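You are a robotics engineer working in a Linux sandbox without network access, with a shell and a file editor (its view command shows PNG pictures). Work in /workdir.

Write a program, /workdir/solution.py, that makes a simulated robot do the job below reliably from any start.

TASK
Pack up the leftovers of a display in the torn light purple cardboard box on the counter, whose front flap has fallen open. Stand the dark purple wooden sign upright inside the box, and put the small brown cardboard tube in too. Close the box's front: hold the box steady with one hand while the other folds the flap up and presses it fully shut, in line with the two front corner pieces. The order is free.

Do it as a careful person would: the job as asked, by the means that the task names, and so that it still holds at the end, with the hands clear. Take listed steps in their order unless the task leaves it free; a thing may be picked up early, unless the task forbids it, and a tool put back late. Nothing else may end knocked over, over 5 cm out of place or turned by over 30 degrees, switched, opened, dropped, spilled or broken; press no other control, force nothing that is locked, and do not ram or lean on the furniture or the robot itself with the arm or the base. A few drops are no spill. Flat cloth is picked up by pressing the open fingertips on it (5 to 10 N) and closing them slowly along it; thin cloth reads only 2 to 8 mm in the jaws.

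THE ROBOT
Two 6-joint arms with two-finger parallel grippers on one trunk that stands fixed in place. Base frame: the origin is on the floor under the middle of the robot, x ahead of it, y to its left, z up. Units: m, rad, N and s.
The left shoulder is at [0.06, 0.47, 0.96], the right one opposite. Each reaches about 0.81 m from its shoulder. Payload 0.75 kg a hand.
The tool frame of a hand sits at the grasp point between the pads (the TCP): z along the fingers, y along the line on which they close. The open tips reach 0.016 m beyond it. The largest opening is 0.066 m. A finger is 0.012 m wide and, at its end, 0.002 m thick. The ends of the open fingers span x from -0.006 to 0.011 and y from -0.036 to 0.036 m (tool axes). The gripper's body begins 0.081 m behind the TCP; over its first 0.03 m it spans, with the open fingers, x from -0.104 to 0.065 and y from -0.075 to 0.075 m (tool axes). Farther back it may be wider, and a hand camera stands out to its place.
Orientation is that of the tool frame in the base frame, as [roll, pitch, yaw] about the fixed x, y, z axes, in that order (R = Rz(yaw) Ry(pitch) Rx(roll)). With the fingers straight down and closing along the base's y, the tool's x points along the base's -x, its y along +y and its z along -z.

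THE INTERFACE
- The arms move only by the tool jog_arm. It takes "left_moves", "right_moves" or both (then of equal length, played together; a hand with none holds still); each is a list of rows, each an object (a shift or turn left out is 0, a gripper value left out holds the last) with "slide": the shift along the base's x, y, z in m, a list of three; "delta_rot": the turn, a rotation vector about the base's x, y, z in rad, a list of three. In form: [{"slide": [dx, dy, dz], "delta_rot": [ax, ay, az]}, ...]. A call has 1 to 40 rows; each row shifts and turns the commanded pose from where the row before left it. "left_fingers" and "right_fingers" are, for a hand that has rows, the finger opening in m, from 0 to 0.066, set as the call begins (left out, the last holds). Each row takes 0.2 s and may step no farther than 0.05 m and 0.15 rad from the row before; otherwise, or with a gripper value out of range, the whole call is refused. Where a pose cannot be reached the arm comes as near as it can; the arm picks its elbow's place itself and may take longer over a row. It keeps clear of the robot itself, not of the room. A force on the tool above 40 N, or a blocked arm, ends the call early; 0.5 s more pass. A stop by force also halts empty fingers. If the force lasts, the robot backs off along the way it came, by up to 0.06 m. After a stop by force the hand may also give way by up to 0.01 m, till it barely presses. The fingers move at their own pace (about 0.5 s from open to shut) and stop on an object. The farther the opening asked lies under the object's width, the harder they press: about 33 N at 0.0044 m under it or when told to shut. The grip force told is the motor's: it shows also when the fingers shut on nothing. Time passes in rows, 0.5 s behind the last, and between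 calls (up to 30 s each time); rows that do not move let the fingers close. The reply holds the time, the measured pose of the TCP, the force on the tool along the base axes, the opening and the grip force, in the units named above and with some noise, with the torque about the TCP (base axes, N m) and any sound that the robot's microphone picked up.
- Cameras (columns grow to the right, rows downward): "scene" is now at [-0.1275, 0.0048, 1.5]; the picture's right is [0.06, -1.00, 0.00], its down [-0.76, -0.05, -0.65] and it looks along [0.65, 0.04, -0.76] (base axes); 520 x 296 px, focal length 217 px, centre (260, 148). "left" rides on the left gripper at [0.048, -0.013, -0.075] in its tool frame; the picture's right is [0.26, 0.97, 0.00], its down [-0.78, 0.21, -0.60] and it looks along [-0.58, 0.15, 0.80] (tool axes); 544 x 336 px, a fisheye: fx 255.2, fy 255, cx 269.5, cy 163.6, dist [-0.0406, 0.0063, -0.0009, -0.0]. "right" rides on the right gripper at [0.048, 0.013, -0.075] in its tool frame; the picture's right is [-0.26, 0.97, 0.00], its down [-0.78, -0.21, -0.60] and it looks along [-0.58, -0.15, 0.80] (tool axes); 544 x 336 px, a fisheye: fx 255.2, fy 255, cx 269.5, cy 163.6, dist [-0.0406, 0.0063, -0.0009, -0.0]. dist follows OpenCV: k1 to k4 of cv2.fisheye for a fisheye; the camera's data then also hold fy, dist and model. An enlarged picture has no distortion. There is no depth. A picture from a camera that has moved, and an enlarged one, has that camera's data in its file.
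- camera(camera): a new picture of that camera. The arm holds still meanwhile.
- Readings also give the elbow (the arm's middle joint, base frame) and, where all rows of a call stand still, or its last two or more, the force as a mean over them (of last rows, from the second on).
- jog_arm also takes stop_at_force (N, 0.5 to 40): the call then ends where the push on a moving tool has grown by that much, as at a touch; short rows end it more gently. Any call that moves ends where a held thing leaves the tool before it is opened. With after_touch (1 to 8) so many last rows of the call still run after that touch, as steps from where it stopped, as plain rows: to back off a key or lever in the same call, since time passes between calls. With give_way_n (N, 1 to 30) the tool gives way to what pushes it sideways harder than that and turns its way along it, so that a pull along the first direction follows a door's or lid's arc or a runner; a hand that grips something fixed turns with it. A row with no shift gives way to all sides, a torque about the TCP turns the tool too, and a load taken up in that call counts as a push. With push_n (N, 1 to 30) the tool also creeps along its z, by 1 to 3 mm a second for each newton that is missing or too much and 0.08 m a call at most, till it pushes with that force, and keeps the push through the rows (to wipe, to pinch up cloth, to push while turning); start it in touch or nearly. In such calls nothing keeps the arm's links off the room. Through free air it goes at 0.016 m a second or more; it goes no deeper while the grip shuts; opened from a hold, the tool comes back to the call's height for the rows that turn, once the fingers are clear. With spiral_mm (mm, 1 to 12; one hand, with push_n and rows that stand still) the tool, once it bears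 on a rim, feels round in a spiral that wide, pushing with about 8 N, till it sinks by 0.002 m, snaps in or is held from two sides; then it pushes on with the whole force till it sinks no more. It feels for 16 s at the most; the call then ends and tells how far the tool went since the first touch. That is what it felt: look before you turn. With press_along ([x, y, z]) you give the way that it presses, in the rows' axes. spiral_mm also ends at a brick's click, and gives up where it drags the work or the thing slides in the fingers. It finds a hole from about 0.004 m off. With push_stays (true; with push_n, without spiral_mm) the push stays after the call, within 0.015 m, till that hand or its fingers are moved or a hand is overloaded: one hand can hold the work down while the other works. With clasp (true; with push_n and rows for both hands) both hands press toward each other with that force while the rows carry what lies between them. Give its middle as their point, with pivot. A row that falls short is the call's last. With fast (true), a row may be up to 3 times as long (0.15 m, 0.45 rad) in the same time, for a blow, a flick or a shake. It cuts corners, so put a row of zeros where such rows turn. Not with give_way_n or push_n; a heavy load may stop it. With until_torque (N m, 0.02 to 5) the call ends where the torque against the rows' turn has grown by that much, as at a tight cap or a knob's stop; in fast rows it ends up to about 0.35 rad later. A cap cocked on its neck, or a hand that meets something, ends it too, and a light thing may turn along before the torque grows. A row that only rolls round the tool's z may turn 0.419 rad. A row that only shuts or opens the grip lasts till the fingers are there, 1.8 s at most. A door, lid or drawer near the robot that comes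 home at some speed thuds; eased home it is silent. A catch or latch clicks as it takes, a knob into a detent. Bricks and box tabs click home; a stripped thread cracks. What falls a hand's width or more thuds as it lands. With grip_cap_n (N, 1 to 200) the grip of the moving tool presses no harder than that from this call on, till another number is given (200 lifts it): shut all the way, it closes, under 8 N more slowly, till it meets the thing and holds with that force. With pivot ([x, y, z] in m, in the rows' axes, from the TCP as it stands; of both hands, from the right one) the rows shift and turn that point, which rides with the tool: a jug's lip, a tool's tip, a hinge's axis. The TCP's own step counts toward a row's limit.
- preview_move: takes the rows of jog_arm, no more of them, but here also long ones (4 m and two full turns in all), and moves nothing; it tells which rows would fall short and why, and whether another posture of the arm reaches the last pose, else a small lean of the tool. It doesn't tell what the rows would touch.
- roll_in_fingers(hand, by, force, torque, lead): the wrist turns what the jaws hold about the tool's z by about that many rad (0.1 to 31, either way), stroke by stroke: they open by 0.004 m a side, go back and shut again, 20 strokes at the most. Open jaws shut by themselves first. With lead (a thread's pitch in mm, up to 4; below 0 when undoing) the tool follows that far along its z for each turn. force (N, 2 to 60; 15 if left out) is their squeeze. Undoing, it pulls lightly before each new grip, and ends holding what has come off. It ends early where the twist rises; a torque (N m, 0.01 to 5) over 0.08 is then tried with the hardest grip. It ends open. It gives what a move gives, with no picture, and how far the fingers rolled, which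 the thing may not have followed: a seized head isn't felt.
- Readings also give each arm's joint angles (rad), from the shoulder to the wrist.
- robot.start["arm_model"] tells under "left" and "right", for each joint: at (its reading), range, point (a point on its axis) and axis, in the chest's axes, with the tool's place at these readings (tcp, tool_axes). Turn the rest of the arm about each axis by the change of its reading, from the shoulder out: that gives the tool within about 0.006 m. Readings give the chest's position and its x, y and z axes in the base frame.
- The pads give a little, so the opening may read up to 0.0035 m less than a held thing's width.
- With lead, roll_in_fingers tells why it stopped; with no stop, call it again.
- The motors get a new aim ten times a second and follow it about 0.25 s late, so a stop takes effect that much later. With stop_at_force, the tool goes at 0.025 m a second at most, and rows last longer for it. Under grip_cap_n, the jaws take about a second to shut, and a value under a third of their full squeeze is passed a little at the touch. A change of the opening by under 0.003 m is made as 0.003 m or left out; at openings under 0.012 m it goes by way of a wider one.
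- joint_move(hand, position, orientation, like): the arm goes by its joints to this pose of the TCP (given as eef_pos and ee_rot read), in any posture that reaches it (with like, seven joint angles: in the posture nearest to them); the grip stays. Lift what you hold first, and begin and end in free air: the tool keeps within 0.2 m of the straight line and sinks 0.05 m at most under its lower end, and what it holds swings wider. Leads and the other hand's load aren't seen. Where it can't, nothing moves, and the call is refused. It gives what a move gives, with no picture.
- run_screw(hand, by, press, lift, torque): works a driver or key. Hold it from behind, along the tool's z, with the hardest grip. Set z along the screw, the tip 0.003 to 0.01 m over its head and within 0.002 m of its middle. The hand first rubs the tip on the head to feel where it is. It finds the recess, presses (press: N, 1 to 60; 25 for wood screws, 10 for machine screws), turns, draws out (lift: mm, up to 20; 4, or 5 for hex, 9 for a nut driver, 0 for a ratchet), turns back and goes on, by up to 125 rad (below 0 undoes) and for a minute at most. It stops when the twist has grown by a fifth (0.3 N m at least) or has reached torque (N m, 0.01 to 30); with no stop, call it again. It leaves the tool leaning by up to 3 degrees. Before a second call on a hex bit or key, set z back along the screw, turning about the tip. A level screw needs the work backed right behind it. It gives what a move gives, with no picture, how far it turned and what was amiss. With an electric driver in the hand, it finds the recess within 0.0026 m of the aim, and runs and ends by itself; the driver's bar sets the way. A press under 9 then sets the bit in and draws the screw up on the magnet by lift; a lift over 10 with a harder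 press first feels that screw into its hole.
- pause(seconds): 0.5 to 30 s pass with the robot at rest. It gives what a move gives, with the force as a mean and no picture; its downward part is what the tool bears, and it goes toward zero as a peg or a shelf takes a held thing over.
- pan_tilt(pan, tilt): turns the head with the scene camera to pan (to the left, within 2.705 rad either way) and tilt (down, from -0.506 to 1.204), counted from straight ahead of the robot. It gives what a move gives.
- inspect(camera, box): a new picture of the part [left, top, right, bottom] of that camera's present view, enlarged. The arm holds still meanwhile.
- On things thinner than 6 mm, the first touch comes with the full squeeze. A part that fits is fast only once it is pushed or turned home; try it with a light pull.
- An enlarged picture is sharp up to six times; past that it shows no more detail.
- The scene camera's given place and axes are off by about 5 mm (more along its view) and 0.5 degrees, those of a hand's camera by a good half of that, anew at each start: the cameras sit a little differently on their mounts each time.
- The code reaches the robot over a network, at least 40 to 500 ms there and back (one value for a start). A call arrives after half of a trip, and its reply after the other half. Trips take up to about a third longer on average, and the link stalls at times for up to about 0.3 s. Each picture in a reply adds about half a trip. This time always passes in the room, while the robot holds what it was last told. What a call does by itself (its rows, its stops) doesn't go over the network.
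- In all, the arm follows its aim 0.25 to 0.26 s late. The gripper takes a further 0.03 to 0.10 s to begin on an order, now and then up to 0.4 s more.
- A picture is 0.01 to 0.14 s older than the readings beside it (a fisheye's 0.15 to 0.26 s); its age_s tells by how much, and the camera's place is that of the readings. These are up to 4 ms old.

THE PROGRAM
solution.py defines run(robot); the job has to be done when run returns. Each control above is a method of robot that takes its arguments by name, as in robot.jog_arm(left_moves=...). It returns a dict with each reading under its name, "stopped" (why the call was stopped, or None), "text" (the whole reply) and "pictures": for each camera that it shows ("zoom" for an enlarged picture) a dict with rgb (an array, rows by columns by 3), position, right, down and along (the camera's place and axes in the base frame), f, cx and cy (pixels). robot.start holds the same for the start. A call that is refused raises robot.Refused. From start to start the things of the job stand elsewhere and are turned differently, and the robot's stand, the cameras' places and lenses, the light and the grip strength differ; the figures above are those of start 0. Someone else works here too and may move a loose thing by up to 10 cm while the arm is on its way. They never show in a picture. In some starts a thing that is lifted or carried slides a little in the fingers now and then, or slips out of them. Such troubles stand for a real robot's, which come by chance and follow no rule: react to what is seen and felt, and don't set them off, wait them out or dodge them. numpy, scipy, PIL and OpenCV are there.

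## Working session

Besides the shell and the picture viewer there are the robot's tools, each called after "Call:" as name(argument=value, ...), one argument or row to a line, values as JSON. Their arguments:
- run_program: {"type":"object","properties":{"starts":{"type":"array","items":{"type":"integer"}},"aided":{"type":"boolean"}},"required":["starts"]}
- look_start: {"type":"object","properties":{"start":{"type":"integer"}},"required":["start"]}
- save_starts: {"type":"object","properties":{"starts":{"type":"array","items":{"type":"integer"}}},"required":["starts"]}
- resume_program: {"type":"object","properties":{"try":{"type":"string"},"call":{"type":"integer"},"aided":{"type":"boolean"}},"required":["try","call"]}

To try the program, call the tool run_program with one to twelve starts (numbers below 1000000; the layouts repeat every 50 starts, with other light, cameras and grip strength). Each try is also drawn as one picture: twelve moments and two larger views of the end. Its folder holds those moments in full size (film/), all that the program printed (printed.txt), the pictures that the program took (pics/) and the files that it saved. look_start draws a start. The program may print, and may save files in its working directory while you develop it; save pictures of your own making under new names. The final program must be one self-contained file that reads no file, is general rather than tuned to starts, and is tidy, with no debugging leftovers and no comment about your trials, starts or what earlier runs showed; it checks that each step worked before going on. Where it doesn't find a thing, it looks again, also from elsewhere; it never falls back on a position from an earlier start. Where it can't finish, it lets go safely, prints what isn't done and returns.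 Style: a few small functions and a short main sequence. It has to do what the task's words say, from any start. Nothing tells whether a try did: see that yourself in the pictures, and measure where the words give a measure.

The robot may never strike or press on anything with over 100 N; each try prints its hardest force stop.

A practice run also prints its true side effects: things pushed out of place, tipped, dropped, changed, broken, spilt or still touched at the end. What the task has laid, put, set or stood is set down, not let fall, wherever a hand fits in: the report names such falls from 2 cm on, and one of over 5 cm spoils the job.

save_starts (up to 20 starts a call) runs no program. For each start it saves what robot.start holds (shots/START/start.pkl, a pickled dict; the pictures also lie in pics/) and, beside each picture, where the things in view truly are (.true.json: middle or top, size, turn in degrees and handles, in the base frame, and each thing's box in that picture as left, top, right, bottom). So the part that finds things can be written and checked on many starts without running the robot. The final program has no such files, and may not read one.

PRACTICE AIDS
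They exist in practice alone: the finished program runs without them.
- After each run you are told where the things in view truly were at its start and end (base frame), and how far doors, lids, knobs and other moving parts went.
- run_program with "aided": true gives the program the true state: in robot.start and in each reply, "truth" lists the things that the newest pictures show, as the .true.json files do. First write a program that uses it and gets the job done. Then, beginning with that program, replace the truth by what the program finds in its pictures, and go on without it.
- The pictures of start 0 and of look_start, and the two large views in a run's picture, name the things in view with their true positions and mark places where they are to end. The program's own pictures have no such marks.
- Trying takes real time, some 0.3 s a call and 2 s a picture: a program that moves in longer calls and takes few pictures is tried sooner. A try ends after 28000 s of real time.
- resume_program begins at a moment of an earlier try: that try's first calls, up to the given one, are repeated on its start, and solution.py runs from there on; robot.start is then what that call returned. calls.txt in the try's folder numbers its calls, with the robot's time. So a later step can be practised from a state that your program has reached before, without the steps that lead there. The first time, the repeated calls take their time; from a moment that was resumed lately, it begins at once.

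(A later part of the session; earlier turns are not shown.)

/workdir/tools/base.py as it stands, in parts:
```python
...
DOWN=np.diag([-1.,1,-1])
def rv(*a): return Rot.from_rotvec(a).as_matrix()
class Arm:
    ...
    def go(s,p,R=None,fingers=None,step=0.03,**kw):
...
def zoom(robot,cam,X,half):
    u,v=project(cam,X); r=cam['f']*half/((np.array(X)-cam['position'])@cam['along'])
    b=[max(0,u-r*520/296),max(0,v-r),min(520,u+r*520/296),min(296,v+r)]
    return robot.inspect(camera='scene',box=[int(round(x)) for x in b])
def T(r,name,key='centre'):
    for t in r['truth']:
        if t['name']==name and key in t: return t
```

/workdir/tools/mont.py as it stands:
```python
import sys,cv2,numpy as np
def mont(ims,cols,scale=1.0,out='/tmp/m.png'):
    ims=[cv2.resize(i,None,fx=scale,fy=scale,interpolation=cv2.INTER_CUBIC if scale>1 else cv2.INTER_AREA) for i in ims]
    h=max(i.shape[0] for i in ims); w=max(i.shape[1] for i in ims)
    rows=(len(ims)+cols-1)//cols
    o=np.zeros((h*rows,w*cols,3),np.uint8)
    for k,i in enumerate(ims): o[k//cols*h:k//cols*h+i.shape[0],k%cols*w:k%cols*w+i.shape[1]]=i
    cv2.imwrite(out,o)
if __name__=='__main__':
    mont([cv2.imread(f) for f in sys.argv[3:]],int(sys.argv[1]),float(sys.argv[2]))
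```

View /tmp/m.png

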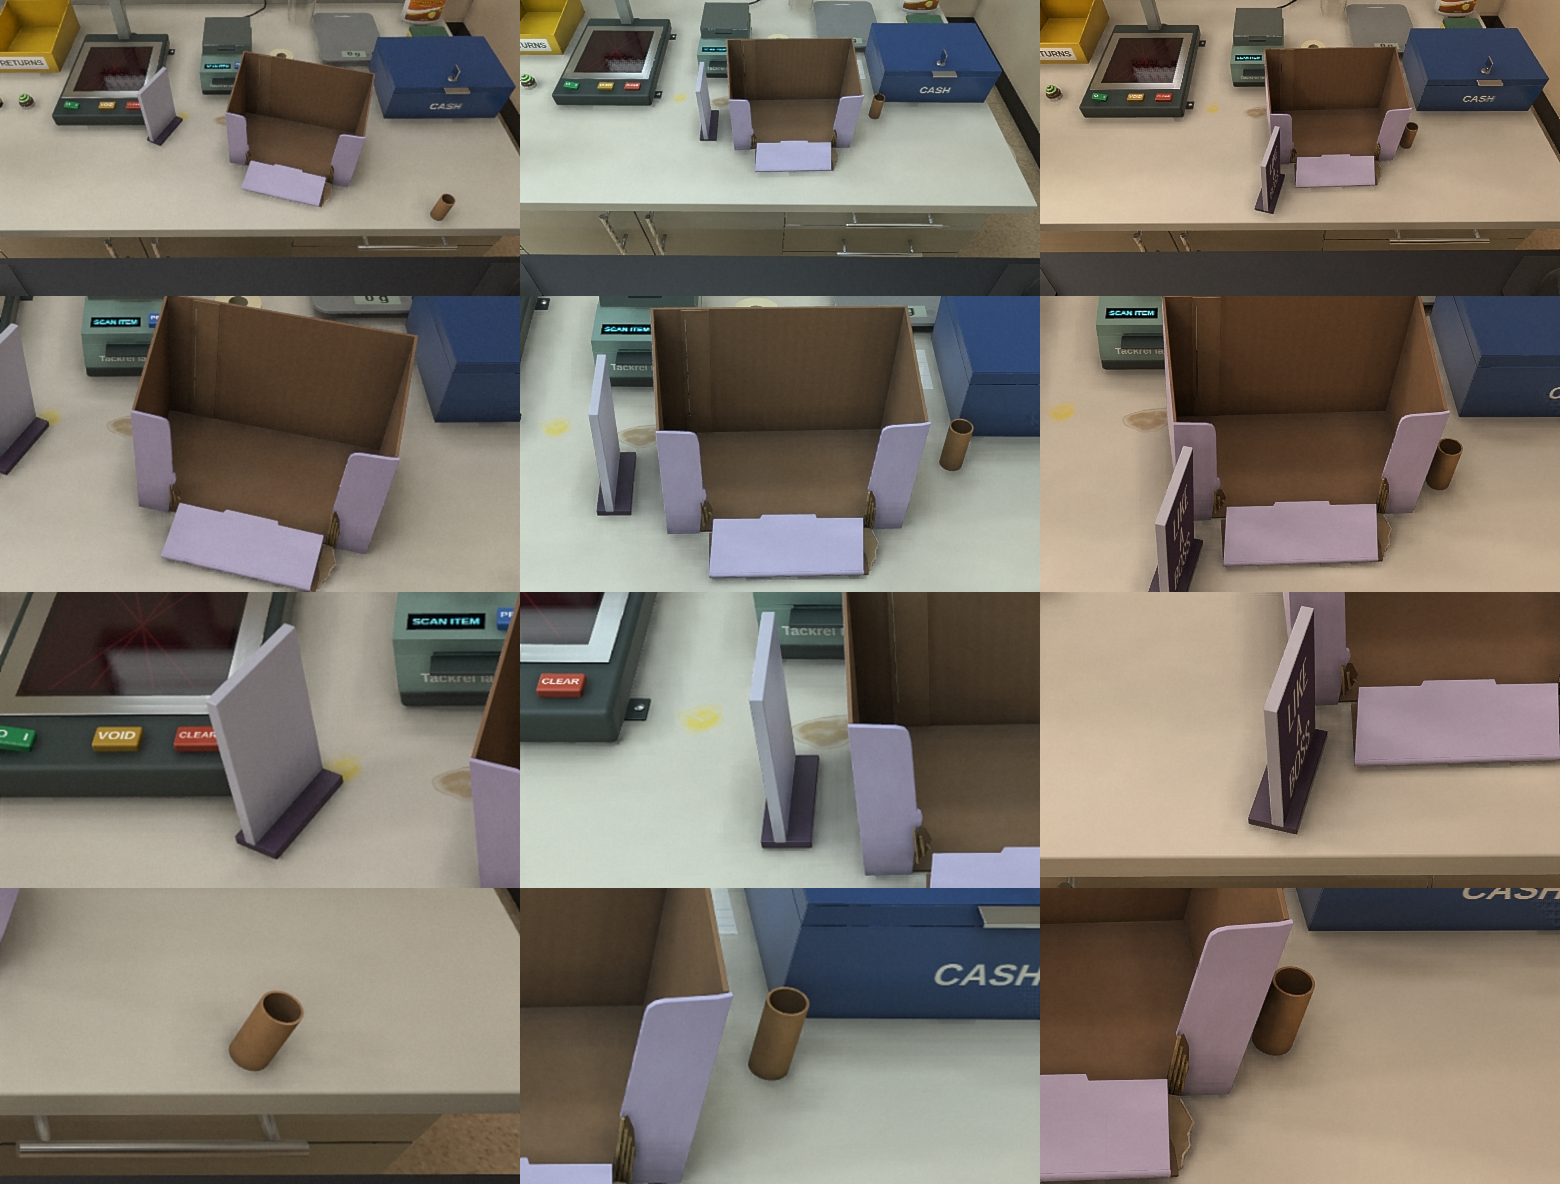

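```bash
cd /workdir && cat tools/base.py > solution.py; cat >> solution.py <<'E'
def run(robot):
    R=Arm(robot,'right'); L=Arm(robot,'left')
    R.go([0.3,-0.47,1.2],DOWN)
    r=robot.pan_tilt(pan=0.0,tilt=0.9)
    r=robot.camera(camera='scene'); cam=r['pictures']['scene']
    out={'scene':cam,'truth':r['truth'],'views':[]}
    out['over']=zoom(robot,cam,[0.38,-0.03,0.9],0.29)['pictures']['zoom']
    P={}
    for k,n,h in (('box','torn display box',0.17),('sign','desk sign',0.10),('tube','spent label core',0.09)):
        c=np.array((T(r,n) or T(robot.start,n))['centre']); P[k]=c
        out[k]=zoom(robot,cam,c,h)['pictures']['zoom']
    def snap(A,p,Q,f=None):
        A.go(p,Q,fingers=f)
        r=robot.camera(camera=A.hand)
        z=robot.inspect(camera=A.hand,box=[110,10,430,330])['pictures']['zoom']
        h=zoom(robot,cam,p,0.08)['pictures']['zoom']
        out['views'].append(dict(hand=A.hand,r={k:v for k,v in r.items()},zoom=z,head=h))
    b=P['box']*[1,1,0]+[0,0,0.86]
    Z=lambda d:rv(0,0,np.radians(d)); Y=lambda d:rv(0,-np.radians(d),0)
    snap(R,b+[-0.10,-0.05,0.25],Y(-10)@DOWN)
    snap(R,b+[-0.12,-0.18,0.20],Z(55)@DOWN)
    snap(R,b+[0.0,-0.22,0.22],Z(90)@DOWN)
    R.go(b+[-0.15,-0.03,0.2],Z(20)@Y(35)@DOWN)
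    snap(R,b+[-0.15,-0.03,0.08],Z(20)@Y(35)@DOWN)
    snap(R,b+[-0.165,-0.03,0.03],Z(0)@Y(50)@DOWN)
    snap(R,b+[-0.165,-0.03,0.03],Z(0)@Y(50)@DOWN,0.0)
    R.go(b+[-0.15,-0.03,0.25],Z(20)@Y(35)@DOWN,0.066)
    R.go([0.3,-0.47,1.2],DOWN)
    snap(L,b+[-0.13,0.18,0.24],Z(-55)@DOWN)
    snap(L,b+[0.0,0.22,0.22],Z(-90)@DOWN)
    snap(L,b+[0.0,0.12,0.2],Z(0)@DOWN)
    snap(L,b+[0.0,0.05,0.22],Z(-90)@DOWN)
    s=P['sign']*[1,1,0]+[0,0,1.04]; a=(T(r,'desk sign')['yaw']+135)%180-135
    snap(L,s,Z(a)@DOWN)
    snap(L,s,Z(a)@DOWN,0.0)
    pickle.dump(out,open('data.pkl','wb'))
E
```

```text
(no output)
```

Call:
run_program(
  starts=[7,25],
  aided=true,
)

```text
start 7: the program ran to its end; ended at 71 s after 58 calls; force stops 0; side effects: none; picture: runs/007_start7/film.png
truly, at the start (base frame, m): desk sign middle [0.379, 0.247, 0.93], turned -87.0 degrees; torn display box top [0.431, -0.05, 0.864], turned -90.0 degrees; spent label core middle [0.372, -0.299, 0.887], turned 140.0 degrees; torn display box middle [0.429, -0.05, 0.945], turned -90.0 degrees; torn box flap middle [0.325, -0.058, 0.869], turned to 0.3 degrees (shut 88.0, open 0.0); cash box key middle [0.522, -0.38, 0.946], turned to 0.0 degrees (shut 0.0, open 90.0); price checker switch middle [0.506, 0.438, 0.899], turned to 12.0 degrees (shut -12.0, open 12.0); void key middle [0.506, 0.36, 0.898], slid to -0.0 (shut 0.0, open 0.003); cash box lid middle [0.587, -0.38, 0.95], turned to -0.0 degrees (shut 0.0, open 105.0); clear key middle [0.506, 0.3, 0.898], slid to -0.0 (shut 0.0, open 0.003); mint swirl lid middle [0.55, 0.565, 0.883], turned -90.0 degrees; mint lip balm tester middle [0.55, 0.565, 0.866], turned -90.0 degrees; cash box middle [0.59, -0.38, 0.897],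 turned -90.0 degrees; lemon swirl lid middle [0.55, 0.64, 0.883], turned -90.0 degrees; lemon lip balm tester middle [0.55, 0.64, 0.866], turned -90.0 degrees
truly, at the end (base frame, m): desk sign middle [0.379, 0.247, 0.93], turned -87.0 degrees; torn display box top [0.431, -0.05, 0.864], turned -90.0 degrees; spent label core middle [0.372, -0.299, 0.887], turned 140.0 degrees; torn display box middle [0.429, -0.05, 0.945], turned -90.0 degrees; torn box flap middle [0.325, -0.058, 0.869], turned to 0.3 degrees (shut 88.0, open 0.0); void key middle [0.506, 0.36, 0.898], slid to -0.0 (shut 0.0, open 0.003); clear key middle [0.506, 0.3, 0.898], slid to -0.0 (shut 0.0, open 0.003); price checker switch middle [0.506, 0.438, 0.899], turned to 12.0 degrees (shut -12.0, open 12.0); mint swirl lid middle [0.55, 0.565, 0.883], turned -90.0 degrees; mint lip balm tester middle [0.55, 0.565, 0.866], turned -90.0 degrees; print key middle [0.599, 0.065, 0.933], slid to -0.0 (shut 0.0, open 0.003); lemon swirl lid middle [0.55, 0.64, 0.883], turned -90.0 degrees; lemon lip balm tester middle [0.55, 0.64, 0.866], turned -90.0 degrees; cash box lid middle [0.587, -0.38, 0.95], turned to -0.0 degrees (shut 0.0, open 105.0); label printer middle [0.66, 0.1, 0.895], turned -90.0 degrees; label printer lid middle [0.698, 0.1, 0.95], turned to -0.0 degrees (shut 0.0, open 110.0)
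truly, parts that move: torn box flap turns from 88 (shut) to 0 (open) degrees: 0.3 at the start, 0.3 to 0.3 on the way, 0.3 at the end; cash box key turns from 0 (shut) to 90 (open) degrees: 0 at the start, 0 to 0 on the way, 0 at the end; price checker switch turns from -12 (shut) to 12 (open) degrees: 12 at the start, 12 to 12 on the way, 12 at the end; void key slides from 0 (shut) to 3 (open) mm: -0 at the start, -0 to -0 on the way, -0 at the end; cash box lid turns from 0 (shut) to 105 (open) degrees: -0 at the start, -0 to -0 on the way, -0 at the end; clear key slides from 0 (shut) to 3 (open) mm: -0 at the start, -0 to -0 on the way, -0 at the end; top supply chest drawer slides from 0 (shut) to 615 (open) mm: 0 at the start, 0 to 0 on the way, 0 at the end; print key slides from 0 (shut) to 3 (open) mm: -0 at the start, -0 to -0 on the way, -0 at the end
right [ 0.3  -0.47  1.2 ] [0.2984, -0.4704, 1.1988] [-0.002 -0.005 -0.   ] [-8.2, 1.0, -12.2] [0.0, -0.297, 0.0, 1.403, -0.002, 2.032, -0.003] None
right [ 0.329 -0.1    1.11 ] [0.329, -0.0988, 1.1061] [-0.013 -0.006 -0.001] [-16.2, -19.9, -15.6] [0.89, 0.534, 0.0, 0.644, 0.141, 2.079, 0.955] None
right [ 0.309 -0.23   1.06 ] [0.3088, -0.2278, 1.0513] [-0.015  0.019 -0.001] [10.1, 11.8, 5.4] [0.77, -0.024, 0.0, 1.63, 0.003, 1.562, -0.188] None
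right [ 0.429 -0.27   1.08 ] [0.4248, -0.2688, 1.0764] [ 0.002  0.009 -0.002] [-15.6, -7.8, -9.9] [0.501, 0.208, 0.0, 1.248, 0.005, 1.693, -1.068] None
right [ 0.279 -0.08   1.06 ] [0.2783, -0.0817, 1.0566] [-0.009 -0.001  0.002] [-3.3, -13.6, -5.7] [1.265, 0.033, 0.0, 1.662, -0.536, 1.112, 1.072] None
right [ 0.279 -0.08   0.94 ] [0.2783, -0.0796, 0.9419] [-0.002 -0.008 -0.004] [0.2, 2.6, 5.9] [1.269, 0.154, 0.0, 1.913, -0.696, 0.808, 1.347] None
right [ 0.264 -0.08   0.89 ] [0.2634, -0.0837, 0.8874] [-0.011 -0.003 -0.002] [-0.7, -11.2, 1.6] [1.443, 0.386, 0.0, 1.916, -1.07, 1.054, 2.108] None
right [ 0.264 -0.08   0.89 ] [0.2638, -0.0835, 0.8874] [-0.014 -0.005 -0.004] [-0.5, -13.4, 2.2] [1.443, 0.387, 0.0, 1.913, -1.07, 1.058, 2.107] None
right [ 0.279 -0.08   1.11 ] [0.2754, -0.0793, 1.096] [-0.037  0.003  0.003] [-1.3, -2.5, -8.8] [1.276, 0.045, 0.0, 1.51, -0.51, 1.262, 0.99] None
right [ 0.3  -0.47  1.2 ] [0.2977, -0.468, 1.2012] [-0.004 -0.002  0.001] [-9.3, 0.2, -12.9] [0.01, -0.293, 0.0, 1.391, -0.003, 2.042, 0.009] None
left [0.299 0.13  1.1  ] [0.2978, 0.1316, 1.0982] [-0.     0.     0.005] [-10.0, 15.3, -11.1] [0.958, 0.202, 0.0, 1.18, 0.0, 1.759, 0.003] None
left [0.429 0.17  1.08 ] [0.4273, 0.1697, 1.08] [-0.     0.007  0.002] [-19.7, 15.6, -12.9] [0.684, 0.456, 0.0, 0.857, 0.003, 1.834, -0.885] None
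left [0.429 0.07  1.06 ] [0.428, 0.0959, 1.0613] [ 0.006 -0.001 -0.395] [-10.4, 10.3, -5.3] [0.796, 0.812, 0.0, 0.283, -0.003, 2.051, 0.398] None
left [0.429 0.    1.08 ] [0.4281, 0.0954, 1.061] [ 0.005 -0.004  1.143] [-6.4, 6.9, -1.3] [0.796, 0.831, 0.0, 0.248, -0.003, 2.068, 0.365] None
left [0.379 0.247 1.04 ] [0.3774, 0.3382, 1.0175] [0.02  0.016 1.135] [15.0, -6.8, 5.6] [0.393, -0.026, 0.0, 1.745, 0.002, 1.447, 0.007] None
left [0.379 0.247 1.04 ] [0.3771, 0.3395, 1.0178] [0.019 0.012 1.135] [14.2, -5.6, 2.4] [0.391, -0.03, 0.0, 1.749, -0.002, 1.445, 0.007] None

start 25: the program ran to its end; ended at 56 s after 58 calls; force stops 0; side effects: none; picture: runs/007_start25/film.png
truly, at the start (base frame, m): desk sign middle [0.34, 0.27, 0.93], turned -56.0 degrees; torn display box top [0.431, 0.0, 0.864], turned -90.0 degrees; spent label core middle [0.335, -0.326, 0.887], turned -38.0 degrees; torn display box middle [0.429, 0.0, 0.945], turned -90.0 degrees; torn box flap middle [0.325, -0.008, 0.869], turned to 0.3 degrees (shut 88.0, open 0.0); price checker switch middle [0.506, 0.488, 0.899], turned to 12.0 degrees (shut -12.0, open 12.0); void key middle [0.506, 0.41, 0.898], slid to -0.0 (shut 0.0, open 0.003); clear key middle [0.506, 0.35, 0.898], slid to -0.0 (shut 0.0, open 0.003); cash box lid middle [0.587, -0.33, 0.95], turned to -0.0 degrees (shut 0.0, open 105.0); mint swirl lid middle [0.55, 0.615, 0.883], turned -90.0 degrees; mint lip balm tester middle [0.55, 0.615, 0.866], turned -90.0 degrees; cash box middle [0.59, -0.33, 0.897], turned -90.0 degrees; lemon swirl lid middle [0.55, 0.69, 0.883], turned -90.0 degrees
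truly, at the end (base frame, m): desk sign middle [0.34, 0.27, 0.93], turned -56.0 degrees; torn display box top [0.428, -0.054, 0.864], turned -95.0 degrees; spent label core middle [0.335, -0.326, 0.887], turned -38.0 degrees; torn display box middle [0.426, -0.054, 0.945], turned -95.0 degrees; torn box flap middle [0.321, -0.054, 0.869], turned to 0.3 degrees (shut 88.0, open 0.0); clear key middle [0.506, 0.35, 0.898], slid to -0.0 (shut 0.0, open 0.003); price checker switch middle [0.506, 0.488, 0.899], turned to 12.0 degrees (shut -12.0, open 12.0); print key middle [0.599, 0.115, 0.933], slid to -0.0 (shut 0.0, open 0.003); label printer middle [0.66, 0.15, 0.895], turned -90.0 degrees; mint swirl lid middle [0.55, 0.615, 0.883], turned -90.0 degrees; label printer lid middle [0.698, 0.15, 0.95], turned to -0.0 degrees (shut 0.0, open 110.0); cash box lid middle [0.587, -0.33, 0.95], turned to -0.0 degrees (shut 0.0, open 105.0)
truly, parts that move: torn box flap turns from 88 (shut) to 0 (open) degrees: 0.3 at the start, 0.3 to 0.3 on the way, 0.3 at the end; price checker switch turns from -12 (shut) to 12 (open) degrees: 12 at the start, 12 to 12 on the way, 12 at the end; void key slides from 0 (shut) to 3 (open) mm: -0 at the start, -0 to -0 on the way, -0 at the end; clear key slides from 0 (shut) to 3 (open) mm: -0 at the start, -0 to -0 on the way, -0 at the end; cash box lid turns from 0 (shut) to 105 (open) degrees: -0 at the start, -0 to -0 on the way, -0 at the end; cash box key turns from 0 (shut) to 90 (open) degrees: 0 at the start, 0 to 0 on the way, 0 at the end; top supply chest drawer slides from 0 (shut) to 615 (open) mm: 0 at the start, 0 to 0 on the way, 0 at the end; print key slides from 0 (shut) to 3 (open) mm: -0 at the start, -0 to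 -0 on the way, -0 at the end
right [ 0.3  -0.47  1.2 ] [0.2998, -0.4707, 1.1994] [ 0.001 -0.003 -0.004] [-9.3, -0.1, -12.6] [-0.003, -0.291, 0.0, 1.396, 0.0, 2.033, -0.002] None
right [ 0.329 -0.05   1.11 ] [0.3318, -0.0751, 1.1106] [ 0.015 -0.037 -0.004] [-16.8, -21.3, -25.5] [0.918, 0.675, 0.0, 0.365, 0.147, 2.166, 0.998] None
right [ 0.309 -0.18   1.06 ] [0.3063, -0.2099, 1.0548] [-0.002  0.012 -0.   ] [10.5, 11.4, 4.4] [0.81, 0.003, 0.0, 1.585, 0.007, 1.564, -0.152] None
right [ 0.429 -0.22   1.08 ] [0.425, -0.2533, 1.0819] [ 0.016  0.012 -0.001] [-15.8, -7.8, -10.8] [0.527, 0.237, 0.0, 1.187, 0.019, 1.721, -1.04] None
right [ 0.279 -0.03   1.06 ] [0.2764, -0.0649, 1.0608] [-0.001 -0.015  0.008] [-2.3, -14.4, -6.6] [1.286, 0.077, 0.0, 1.6, -0.55, 1.127, 1.084] None
right [ 0.279 -0.03   0.94 ] [0.2745, -0.0642, 0.9481] [ 0.003 -0.021  0.   ] [1.3, 2.7, 6.5] [1.295, 0.182, 0.0, 1.857, -0.702, 0.838, 1.354] None
right [ 0.264 -0.03   0.89 ] [0.259, -0.0675, 0.8933] [-0.014 -0.017  0.005] [-1.1, -13.9, 2.0] [1.463, 0.414, 0.0, 1.85, -1.059, 1.089, 2.08] None
right [ 0.264 -0.03   0.89 ] [0.2588, -0.0669, 0.8934] [-0.011 -0.017  0.006] [-0.5, -9.3, 1.8] [1.463, 0.415, 0.0, 1.848, -1.059, 1.089, 2.082] None
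right [ 0.279 -0.03   1.11 ] [0.2769, -0.0597, 1.0988] [-0.032 -0.01   0.004] [-0.5, -0.1, -7.7] [1.292, 0.106, 0.0, 1.428, -0.52, 1.281, 0.995] None
right [ 0.3  -0.47  1.2 ] [0.2957, -0.5041, 1.2048] [ 0.005 -0.014  0.002] [-7.4, 2.7, -12.5] [-0.15, -0.293, 0.0, 1.377, 0.007, 2.044, -0.15] None
left [0.299 0.18  1.1  ] [0.2972, 0.1828, 1.0962] [0.002 0.009 0.007] [-9.1, 11.7, -8.5] [0.878, 0.058, 0.0, 1.381, 0.003, 1.712, -0.075] None
left [0.429 0.22  1.08 ] [0.427, 0.2194, 1.0786] [-0.     0.009  0.001] [-16.1, 9.9, -8.9] [0.597, 0.318, 0.0, 1.079, 0.005, 1.752, -0.972] None
left [0.429 0.12  1.06 ] [0.4296, 0.1222, 1.0566] [ 0.009  0.002 -0.004] [-21.1, 20.6, -12.6] [0.757, 0.616, 0.0, 0.665, -0.005, 1.869, 0.75] None
left [0.429 0.05  1.08 ] [0.4284, 0.0983, 1.0632] [ 0.005 -0.002  1.016] [-9.4, 11.3, -4.4] [0.791, 0.81, 0.0, 0.279, -0.003, 2.056, 0.232] None
left [0.34 0.27 1.04] [0.3411, 0.3152, 1.0215] [0.028 0.007 1.005] [12.7, -8.5, 3.3] [0.508, -0.101, 0.0, 1.817, -0.009, 1.452, 0.536] None
left [0.34 0.27 1.04] [0.3411, 0.3156, 1.022] [0.022 0.003 1.009] [10.1, -7.1, 1.5] [0.508, -0.105, 0.0, 1.819, -0.009, 1.449, 0.539] None
```

```bash
cd /workdir && python3 - <<'E'
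import pickle,sys,cv2
sys.path.insert(0,'tools')
from mont import mont
d=pickle.load(open(f'runs/007_start25/data.pkl','rb'))
for v in d['views']:
    print(v['r']['time'] if 'time' in v['r'] else list(v['r']),[(t['top'],t['yaw']) for t in v['r']['truth'] if 'top' in t and 'torn' in t['name']])
d=pickle.load(open(f'runs/007_start7/data.pkl','rb'))
ims=[v['head']['rgb'][...,::-1] for v in d['views']][:9]
mont(ims,3)
ims=[v['zoom']['rgb'][...,::-1] for v in d['views']]
mont(ims,4,0.7,'/tmp/m2.png')
E
grep -n -i "short\|reach" runs/007_start7/printed.txt | head
```

```text
['stopped', 'text', 'taken', 'truth', 'pictures'] [([0.431, 0.0, 0.864], -90.0)]
['stopped', 'text', 'taken', 'truth', 'pictures'] [([0.431, 0.0, 0.864], -90.0)]
['stopped', 'text', 'taken', 'truth', 'pictures'] [([0.431, 0.0, 0.864], -90.0)]
['stopped', 'text', 'taken', 'truth', 'pictures'] [([0.428, -0.054, 0.864], -95.0)]
['stopped', 'text', 'taken', 'truth', 'pictures'] [([0.428, -0.054, 0.864], -95.0)]
['stopped', 'text', 'taken', 'truth', 'pictures'] [([0.428, -0.054, 0.864], -95.0)]
['stopped', 'text', 'taken', 'truth', 'pictures'] [([0.428, -0.054, 0.864], -95.0)]
['stopped', 'text', 'taken', 'truth', 'pictures'] [([0.428, -0.054, 0.864], -95.0)]
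['stopped', 'text', 'taken', 'truth', 'pictures'] [([0.428, -0.054, 0.864], -95.0)]
['stopped', 'text', 'taken', 'truth', 'pictures'] [([0.428, -0.054, 0.864], -95.0)]
['stopped', 'text', 'taken', 'truth', 'pictures'] [([0.428, -0.054, 0.864], -95.0)]
['stopped', 'text', 'taken', 'truth', 'pictures'] [([0.428, -0.054, 0.864], -95.0)]
```

View /tmp/m.png

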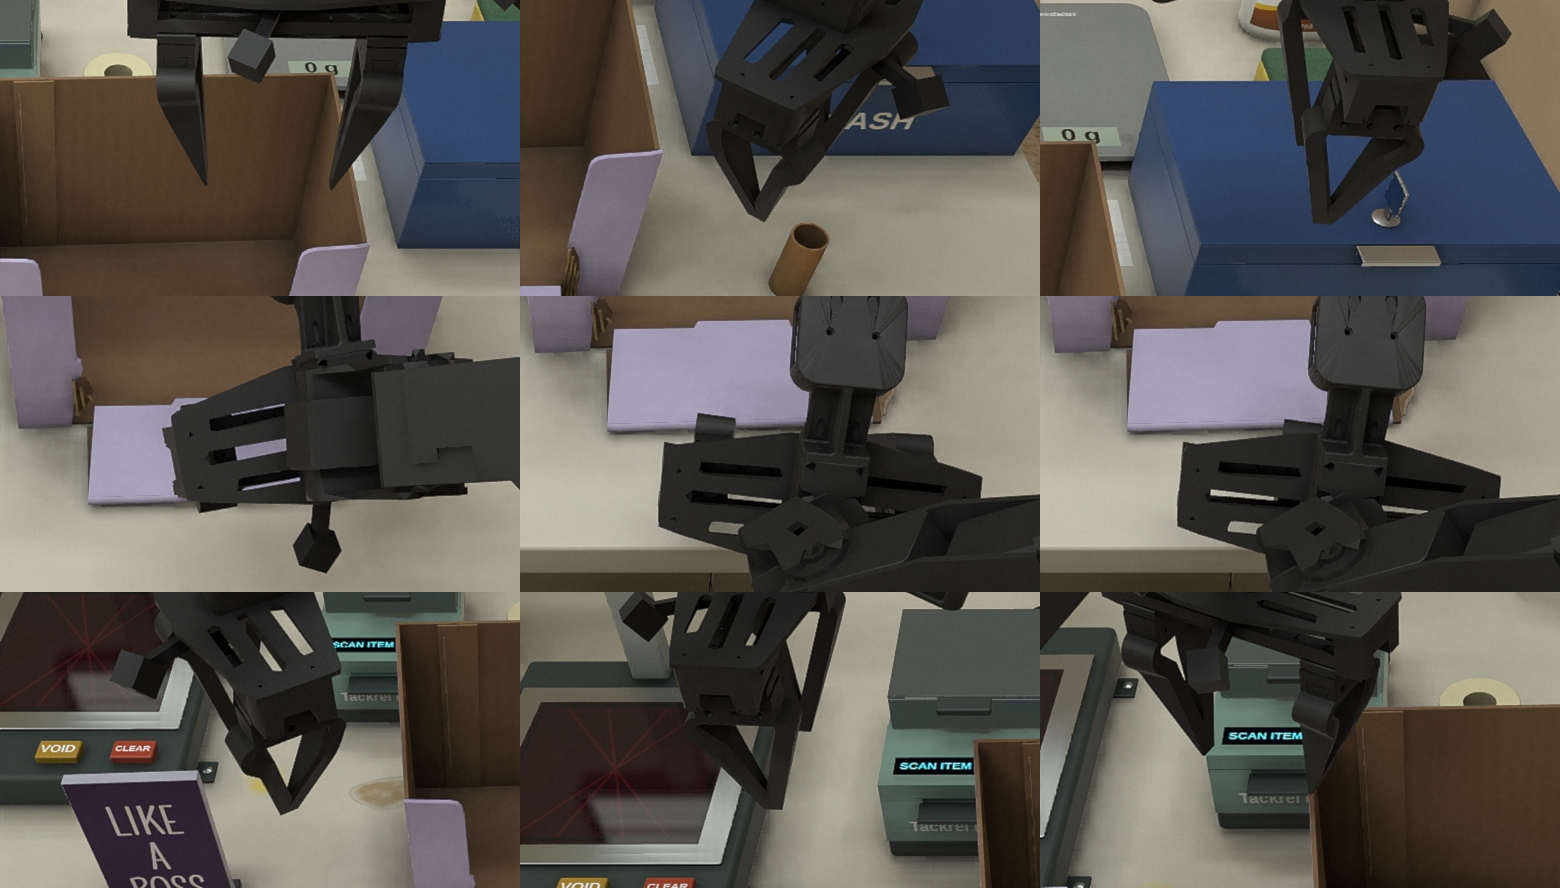

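View /tmp/m2.png

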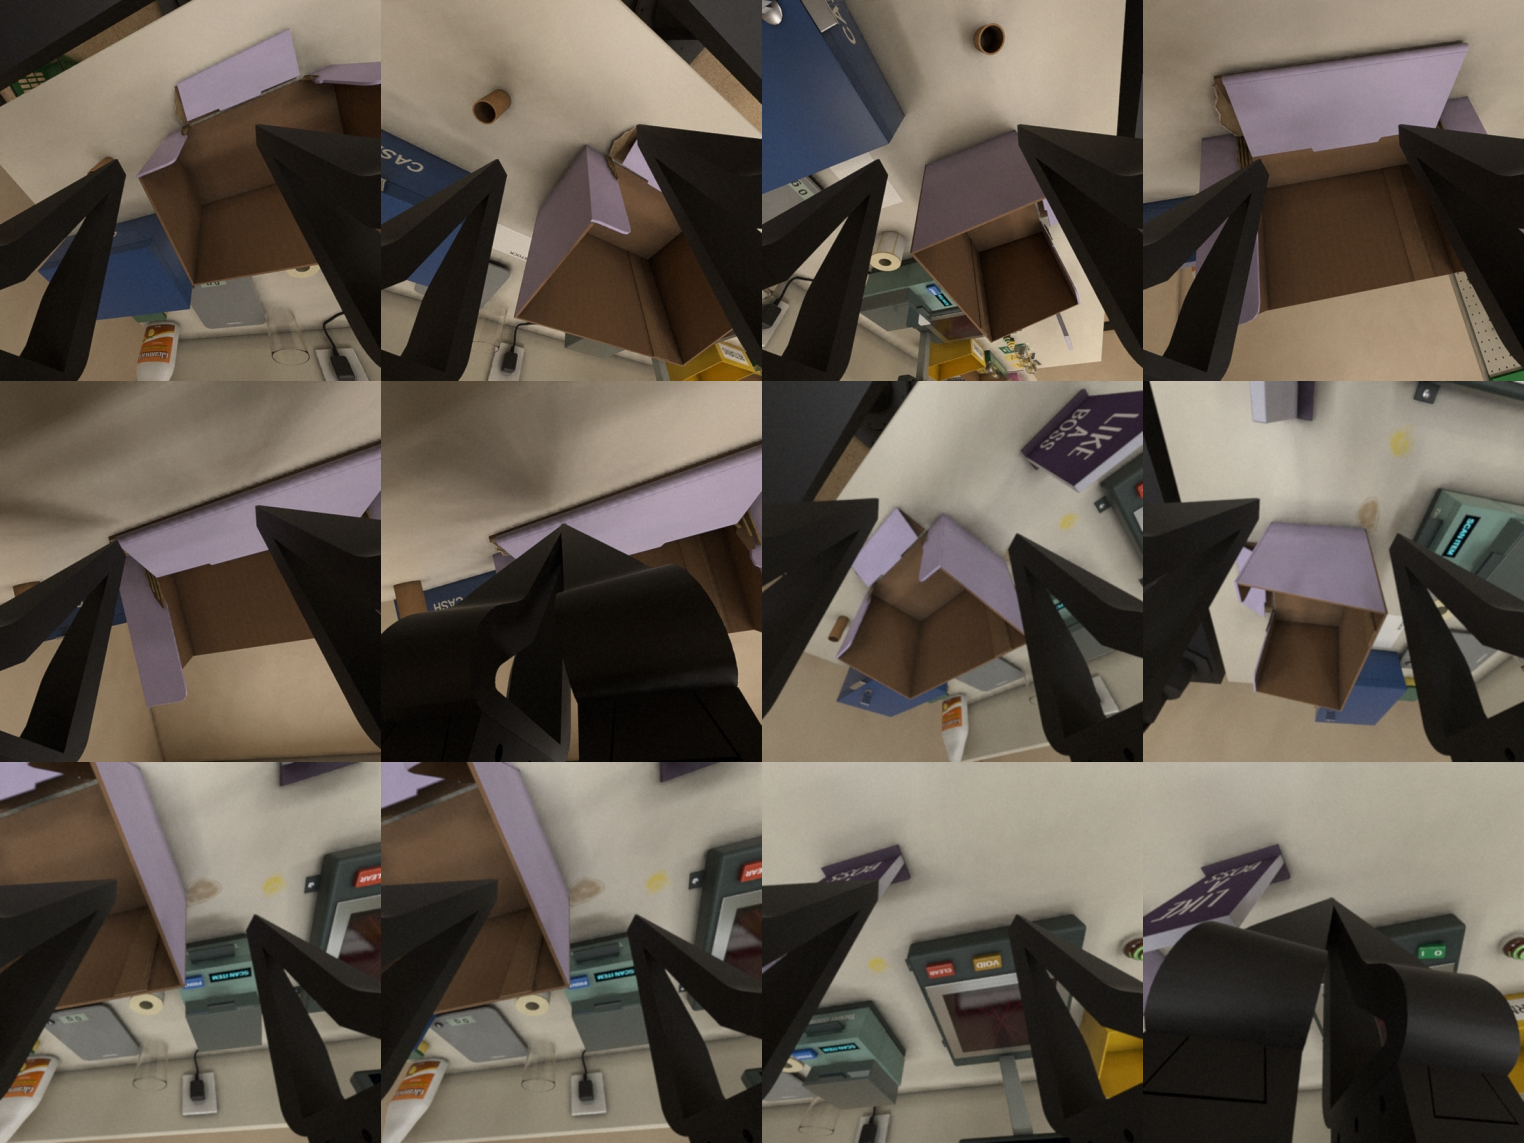

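```bash
cd /workdir && cat > tools/ba.py <<'E'
import pickle,numpy as np
from scipy.optimize import least_squares
from scipy.spatial.transform import Rotation as Rot
np.set_printoptions(precision=4,suppress=True,linewidth=150)
d=pickle.load(open('runs/007_start7/data.pkl','rb'))
M=dict(FLB=[-.075,.123,0],FRB=[-.075,-.123,0],FLT=[-.075,.123,.125],FRT=[-.075,-.123,.125],BLB=[.075,.123,0],BRB=[.075,-.123,0],BLT=[.075,.123,.168],BRT=[.075,-.123,.168],EL=[-.135,.07,.008],ER=[-.13,-.08,.008],IL=[-.085,.07,.03],IR=[-.08,-.08,.03],PL=[-.075,.085,.125],PR=[-.075,-.08,.125])
V={0:dict(FRT=(139,176),BRT=(191,284),ER=(177,86),EL=(290,30),IR=(190,121),IL=(300,76)),
1:dict(FRB=(587,146),FRT=(592,222),BRT=(516,318),BLT=(683,363),BRB=(538,212),PR=(631,236)),
2:dict(BRB=(925,165),BRT=(912,252),FRT=(1038,199),BLT=(982,340),FLT=(1079,303)),
3:dict(ER=(1222,75),EL=(1468,42),IR=(1254,156),BRT=(1260,312)),
6:dict(FLB=(944,514),FLT=(940,561),BLT=(1025,634),BRT=(910,698),FRT=(839,660),EL=(899,510),ER=(853,564),PL=(920,582)),
7:dict(FLB=(1270,521),BLB=(1369,528),FLT=(1238,584),BLT=(1385,612),BRT=(1342,710),FRT=(1254,691))}
obs=[]
for k,o in V.items():
    obs.append((d['views'][k]['zoom'],(0.431,-0.05,0),{n:(np.array(p)-[k%4*381,k//4*381])/0.7 for n,p in o.items()},'hand'))
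H={38:(520,(0.481,-0.05,0),dict(FLB=(667,533),FLT=(657,431),FRB=(901,527),FRT=(928,421),BLT=(652,309),BRT=(908,306),EL=(710,576),ER=(864,573),IL=(712,519),IR=(863,518),PL=(698,432),PR=(881,425))),
13:(0,(0.417,-0.093,-18),dict(FLB=(139,506),FLT=(132,410),FRB=(366,553),FRT=(400,456),BLT=(163,296),BRT=(418,336),EL=(162,555),ER=(311,590),IL=(178,505),IR=(323,535),PL=(167,417),PR=(350,452))),
4:(1040,(0.431,-0.1,0),dict(FLT=(1170,422),FRB=(1414,513),FRT=(1448,411),EL=(1224,565),ER=(1378,561),IL=(1225,506),IR=(1377,504),PL=(1216,423),PR=(1400,414)))}
for s,(ox,pose,o) in H.items():
    e=pickle.load(open(f'runs/006_start{s}/data.pkl','rb'))
    obs.append((e['box'],pose,{n:np.array(p)-[ox,296] for n,p in o.items()},'head'))
names=list(M)
def cam(p,x):
    return p['position']+x[:3],Rot.from_rotvec(x[3:]).as_matrix()@np.stack([p['right'],p['down'],p['along']],1)
def res(x):
    P=dict(zip(names,x[:3*len(names)].reshape(-1,3)));C=x[3*len(names):].reshape(-1,6);r=[]
    for (p,pose,o,kind),c in zip(obs,C):
        t,R=cam(p,c);Rz=Rot.from_euler('z',pose[2],degrees=True).as_matrix()
        for n,uv in o.items():
            q=R.T@(Rz@P[n]+[pose[0],pose[1],.86]-t)
            r+=list((q[:2]/q[2]*p['f']+[p['cx'],p['cy']]-uv)/1.5)
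        r+=list(c/([.006]*3+[.01]*3 if kind=='head' else [.015]*3+[.08]*3))
    for n in ('FLB','FRB','BLB','BRB'): r.append(P[n][2]/.0005)
    r+=list(sum(P[n][:2] for n in ('FLB','FRB','BLB','BRB'))/4/.0005)
    r.append((max(P['BLT'][2],P['BRT'][2])-.169)/.001)
    return np.array(r)
s=least_squares(res,np.r_[np.array([M[n] for n in names]).ravel(),np.zeros(6*len(obs))],loss='soft_l1')
print(np.sqrt(np.mean(s.fun**2)),np.abs(s.fun).max())
for n,p in zip(names,s.x[:3*len(names)].reshape(-1,3)):print(n,p)
for k,((p,pose,o,kind),c) in enumerate(zip(obs,s.x[3*len(names):].reshape(-1,6))):
    if kind=='hand':
        tip=0.09*p['along']; print(kind,c[:3],np.degrees(c[3:]).round(1),'tcp err',c[:3]+Rot.from_rotvec(c[3:]).apply(tip)-tip)
    else: print(kind,c[:3],np.degrees(c[3:]).round(1))
E
python3 tools/ba.py
```

```text
1.202330663192109 12.542338578404156
FLB [-0.0794  0.1155 -0.    ]
FRB [-0.0698 -0.1257  0.0001]
FLT [-0.0823  0.1157  0.1437]
FRT [-0.0649 -0.127   0.1423]
BLB [0.0753 0.1338 0.    ]
BRB [ 0.074  -0.1235  0.    ]
BLT [0.06   0.1271 0.1688]
BRT [ 0.0752 -0.1223  0.165 ]
EL [-0.1358  0.0706  0.0019]
ER [-0.1279 -0.0816 -0.0004]
IL [-0.0835  0.0685  0.0264]
IR [-0.0813 -0.0797  0.0301]
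PL [-0.0805  0.0798  0.1428]
PR [-0.0675 -0.0846  0.1385]
hand [ 0.0101  0.008  -0.0106] [-3.   0.3 -6.6] tcp err [ 0.0075 -0.0006 -0.0098]
hand [ 0.0027 -0.0017 -0.0052] [-1.3  1.3 -5.7] tcp err [ 0.0042 -0.0073 -0.0067]
hand [-0.0058 -0.0129  0.005 ] [-2.   1.2 -4.7] tcp err [-0.0032 -0.0166  0.003 ]
hand [ 0.0116  0.005  -0.0098] [ 2.5  0.  -4.4] tcp err [ 0.0125 -0.0003 -0.0093]
hand [ 0.0003 -0.0048  0.0114] [ 2.7  0.3 -3.7] tcp err [-0.0023 -0.004   0.0096]
hand [-0.0115 -0.003  -0.0004] [ 1.5 -2.7 -2.7] tcp err [-0.0105 -0.0018 -0.0011]
head [-0.0013  0.0003  0.001 ] [-0.2  0.3  0.3]
head [-0.0031  0.0037  0.0017] [ 0.6 -0.1 -0.2]
head [-0.0011 -0.0078 -0.008 ] [-0.1  0.7  0. ]
```

```bash
cd /workdir && cat >> tools/ba.py <<'E'
i=0
for k,(p,pose,o,kind) in enumerate(obs):
    print(k,' '.join(f"{n}:{s.fun[i+2*j]:.0f},{s.fun[i+2*j+1]:.0f}" for j,n in enumerate(o))); i+=2*len(o)+6
E
python3 tools/ba.py | tail -9; python3 - <<'E'
import pickle,sys,cv2
sys.path.insert(0,'/workdir/tools')
from mont import mont
d=pickle.load(open(f'/workdir/runs/007_start7/data.pkl','rb'))
mont([d['views'][k]['zoom']['rgb'][100:500,80:480,::-1] for k in (2,7)],2,1.8)
print({k:v for k,v in d['views'][7]['zoom'].items() if k!='rgb'})
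print(d['views'][7]['r']['taken'],d['views'][7]['r']['text'])
E
```

```text
0 FRT:0,0 BRT:-0,0 ER:1,-0 EL:-1,0 IR:-1,-0 IL:1,0
1 FRB:-1,0 FRT:0,0 BRT:0,-0 BLT:0,0 BRB:-1,-2 PR:-0,0
2 BRB:0,3 BRT:-1,-0 FRT:1,-1 BLT:3,-1 FLT:-13,1
3 ER:-0,-0 EL:0,1 IR:-1,-0 BRT:4,0
4 FLB:-1,0 FLT:0,2 BLT:1,0 BRT:-1,0 FRT:1,-3 EL:-0,-0 ER:-0,1 PL:-0,-1
5 FLB:0,0 BLB:-0,0 FLT:-1,-0 BLT:0,0 BRT:-2,-1 FRT:2,1
6 FLB:-0,0 FLT:-0,0 FRB:0,0 FRT:1,-0 BLT:0,1 BRT:-0,-0 EL:-0,0 ER:0,-0 IL:0,0 IR:-1,-1 PL:-0,-1 PR:0,0
7 FLB:-1,-0 FLT:-1,0 FRB:-0,1 FRT:-0,0 BLT:2,-1 BRT:0,-0 EL:-0,1 ER:0,-0 IL:1,-1 IR:0,-0 PL:1,1 PR:-0,-1
8 FLT:3,1 FRB:-0,0 FRT:0,-1 EL:-0,0 ER:0,-1 IL:0,1 IR:-1,-0 PL:-0,-1 PR:0,1
{'position': array([0.4154, 0.2173, 1.155 ]), 'right': array([ 0.9657,  0.2594, -0.0071]), 'down': array([ 0.2128, -0.7758,  0.5939]), 'along': array([ 0.1486, -0.5751, -0.8045]), 'f': 290.2, 'cx': 270.6, 'cy': 255.8, 'age_s': 0.174}
 taken
```

View /tmp/m.png

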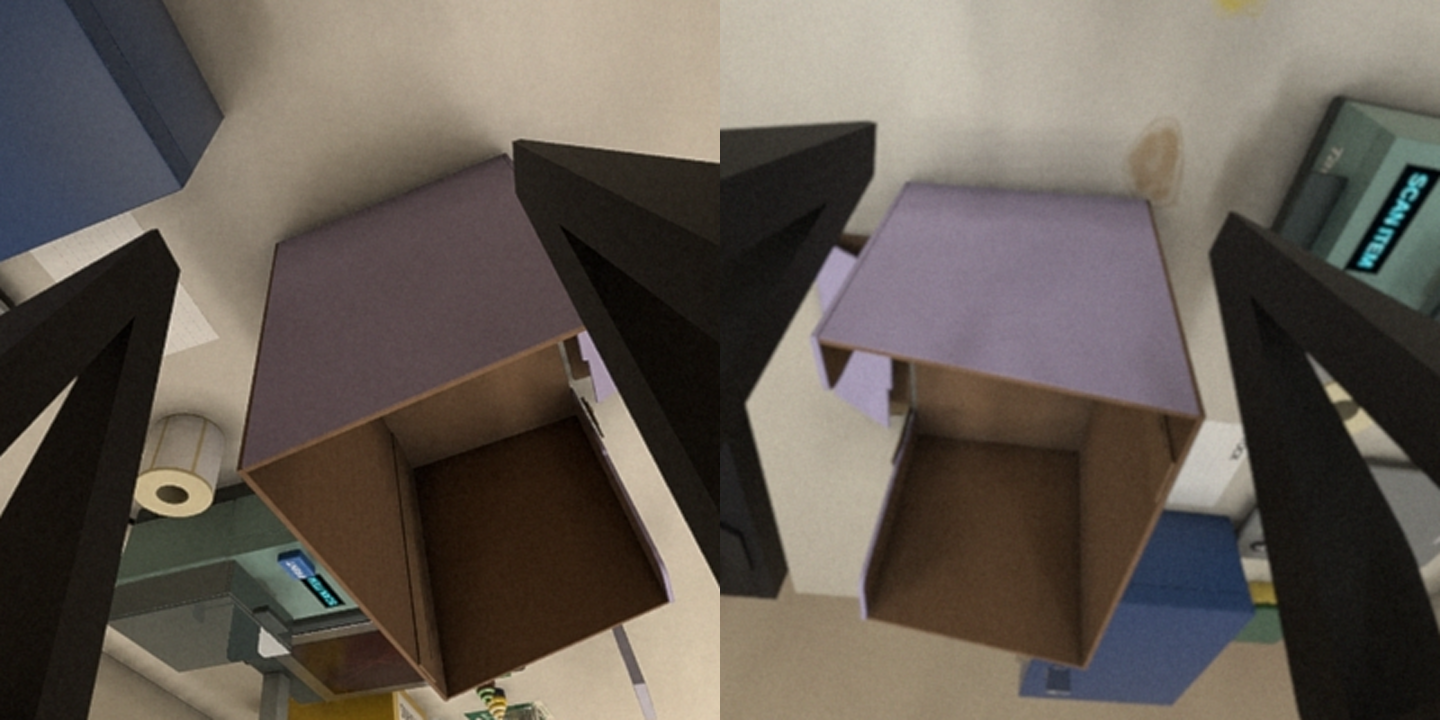

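```bash
cd /workdir && sed -i 's/FRT=(1038,199),/FRB=(1014.5,130.3),/' tools/ba.py && python3 tools/ba.py
```

```text
0.9702682392854965 9.152286655025742
FLB [-0.0805  0.1148  0.    ]
FRB [-0.0705 -0.1264  0.0001]
FLT [-0.0831  0.115   0.144 ]
FRT [-0.0677 -0.1277  0.1439]
BLB [0.074  0.1326 0.    ]
BRB [ 0.0771 -0.1208  0.    ]
BLT [0.06   0.126  0.1686]
BRT [ 0.0747 -0.1233  0.1654]
EL [-0.1379  0.0697  0.0037]
ER [-0.1303 -0.0822  0.0017]
IL [-0.086   0.0675  0.0286]
IR [-0.0835 -0.0804  0.0316]
PL [-0.0815  0.0789  0.1433]
PR [-0.0692 -0.0854  0.1393]
hand [ 0.0067  0.0079 -0.0093] [-3.1  0.1 -6.6] tcp err [ 0.0043 -0.0007 -0.0084]
hand [ 0.0002 -0.0003 -0.0059] [-1.4  0.9 -6.1] tcp err [ 0.0024 -0.0064 -0.0072]
hand [ 0.0008 -0.0006 -0.0074] [-1.2  1.3 -5.8] tcp err [ 0.0043 -0.0037 -0.0089]
hand [ 0.0101  0.0034 -0.008 ] [ 2.7  0.3 -4.2] tcp err [ 0.011  -0.0015 -0.0078]
hand [ 0.0004 -0.0043  0.0127] [ 2.5  0.6 -3.9] tcp err [-0.0028 -0.0038  0.0108]
hand [-0.0102 -0.0029 -0.0002] [ 1.3 -2.3 -3. ] tcp err [-0.01   -0.0019 -0.0008]
head [-0.0025 -0.0001  0.0015] [-0.2  0.3  0.3]
head [-0.0046  0.0038  0.0023] [ 0.6 -0.1 -0.3]
head [-0.0018 -0.0088 -0.0073] [-0.1  0.7 -0. ]
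0 FRT:-0,0 BRT:0,0 ER:1,-1 EL:-1,0 IR:-1,-0 IL:1,0
1 FRB:-1,0 FRT:1,-0 BRT:-0,-0 BLT:0,-0 BRB:0,0 PR:-0,0
2 BRB:-0,-0 BRT:-0,-0 FRB:0,-0 BLT:9,-0 FLT:-1,0
3 ER:-0,-0 EL:0,1 IR:-1,-0 BRT:4,0
4 FLB:-1,0 FLT:0,2 BLT:1,0 BRT:-1,0 FRT:0,-3 EL:-0,-0 ER:-0,1 PL:-0,-1
5 FLB:1,0 BLB:-0,0 FLT:-1,-0 BLT:0,0 BRT:-2,-1 FRT:1,1
6 FLB:-0,0 FLT:-0,0 FRB:0,0 FRT:1,-0 BLT:0,1 BRT:-0,-0 EL:-0,0 ER:0,-0 IL:0,0 IR:-1,-1 PL:-0,-1 PR:0,0
7 FLB:-1,0 FLT:-1,0 FRB:-0,1 FRT:-0,0 BLT:2,-1 BRT:0,-0 EL:-0,1 ER:0,-0 IL:0,-1 IR:-0,-0 PL:1,1 PR:-0,-1
8 FLT:3,0 FRB:-1,-0 FRT:1,-0 EL:-0,0 ER:0,-1 IL:0,1 IR:-1,-0 PL:-0,-1 PR:0,1
```

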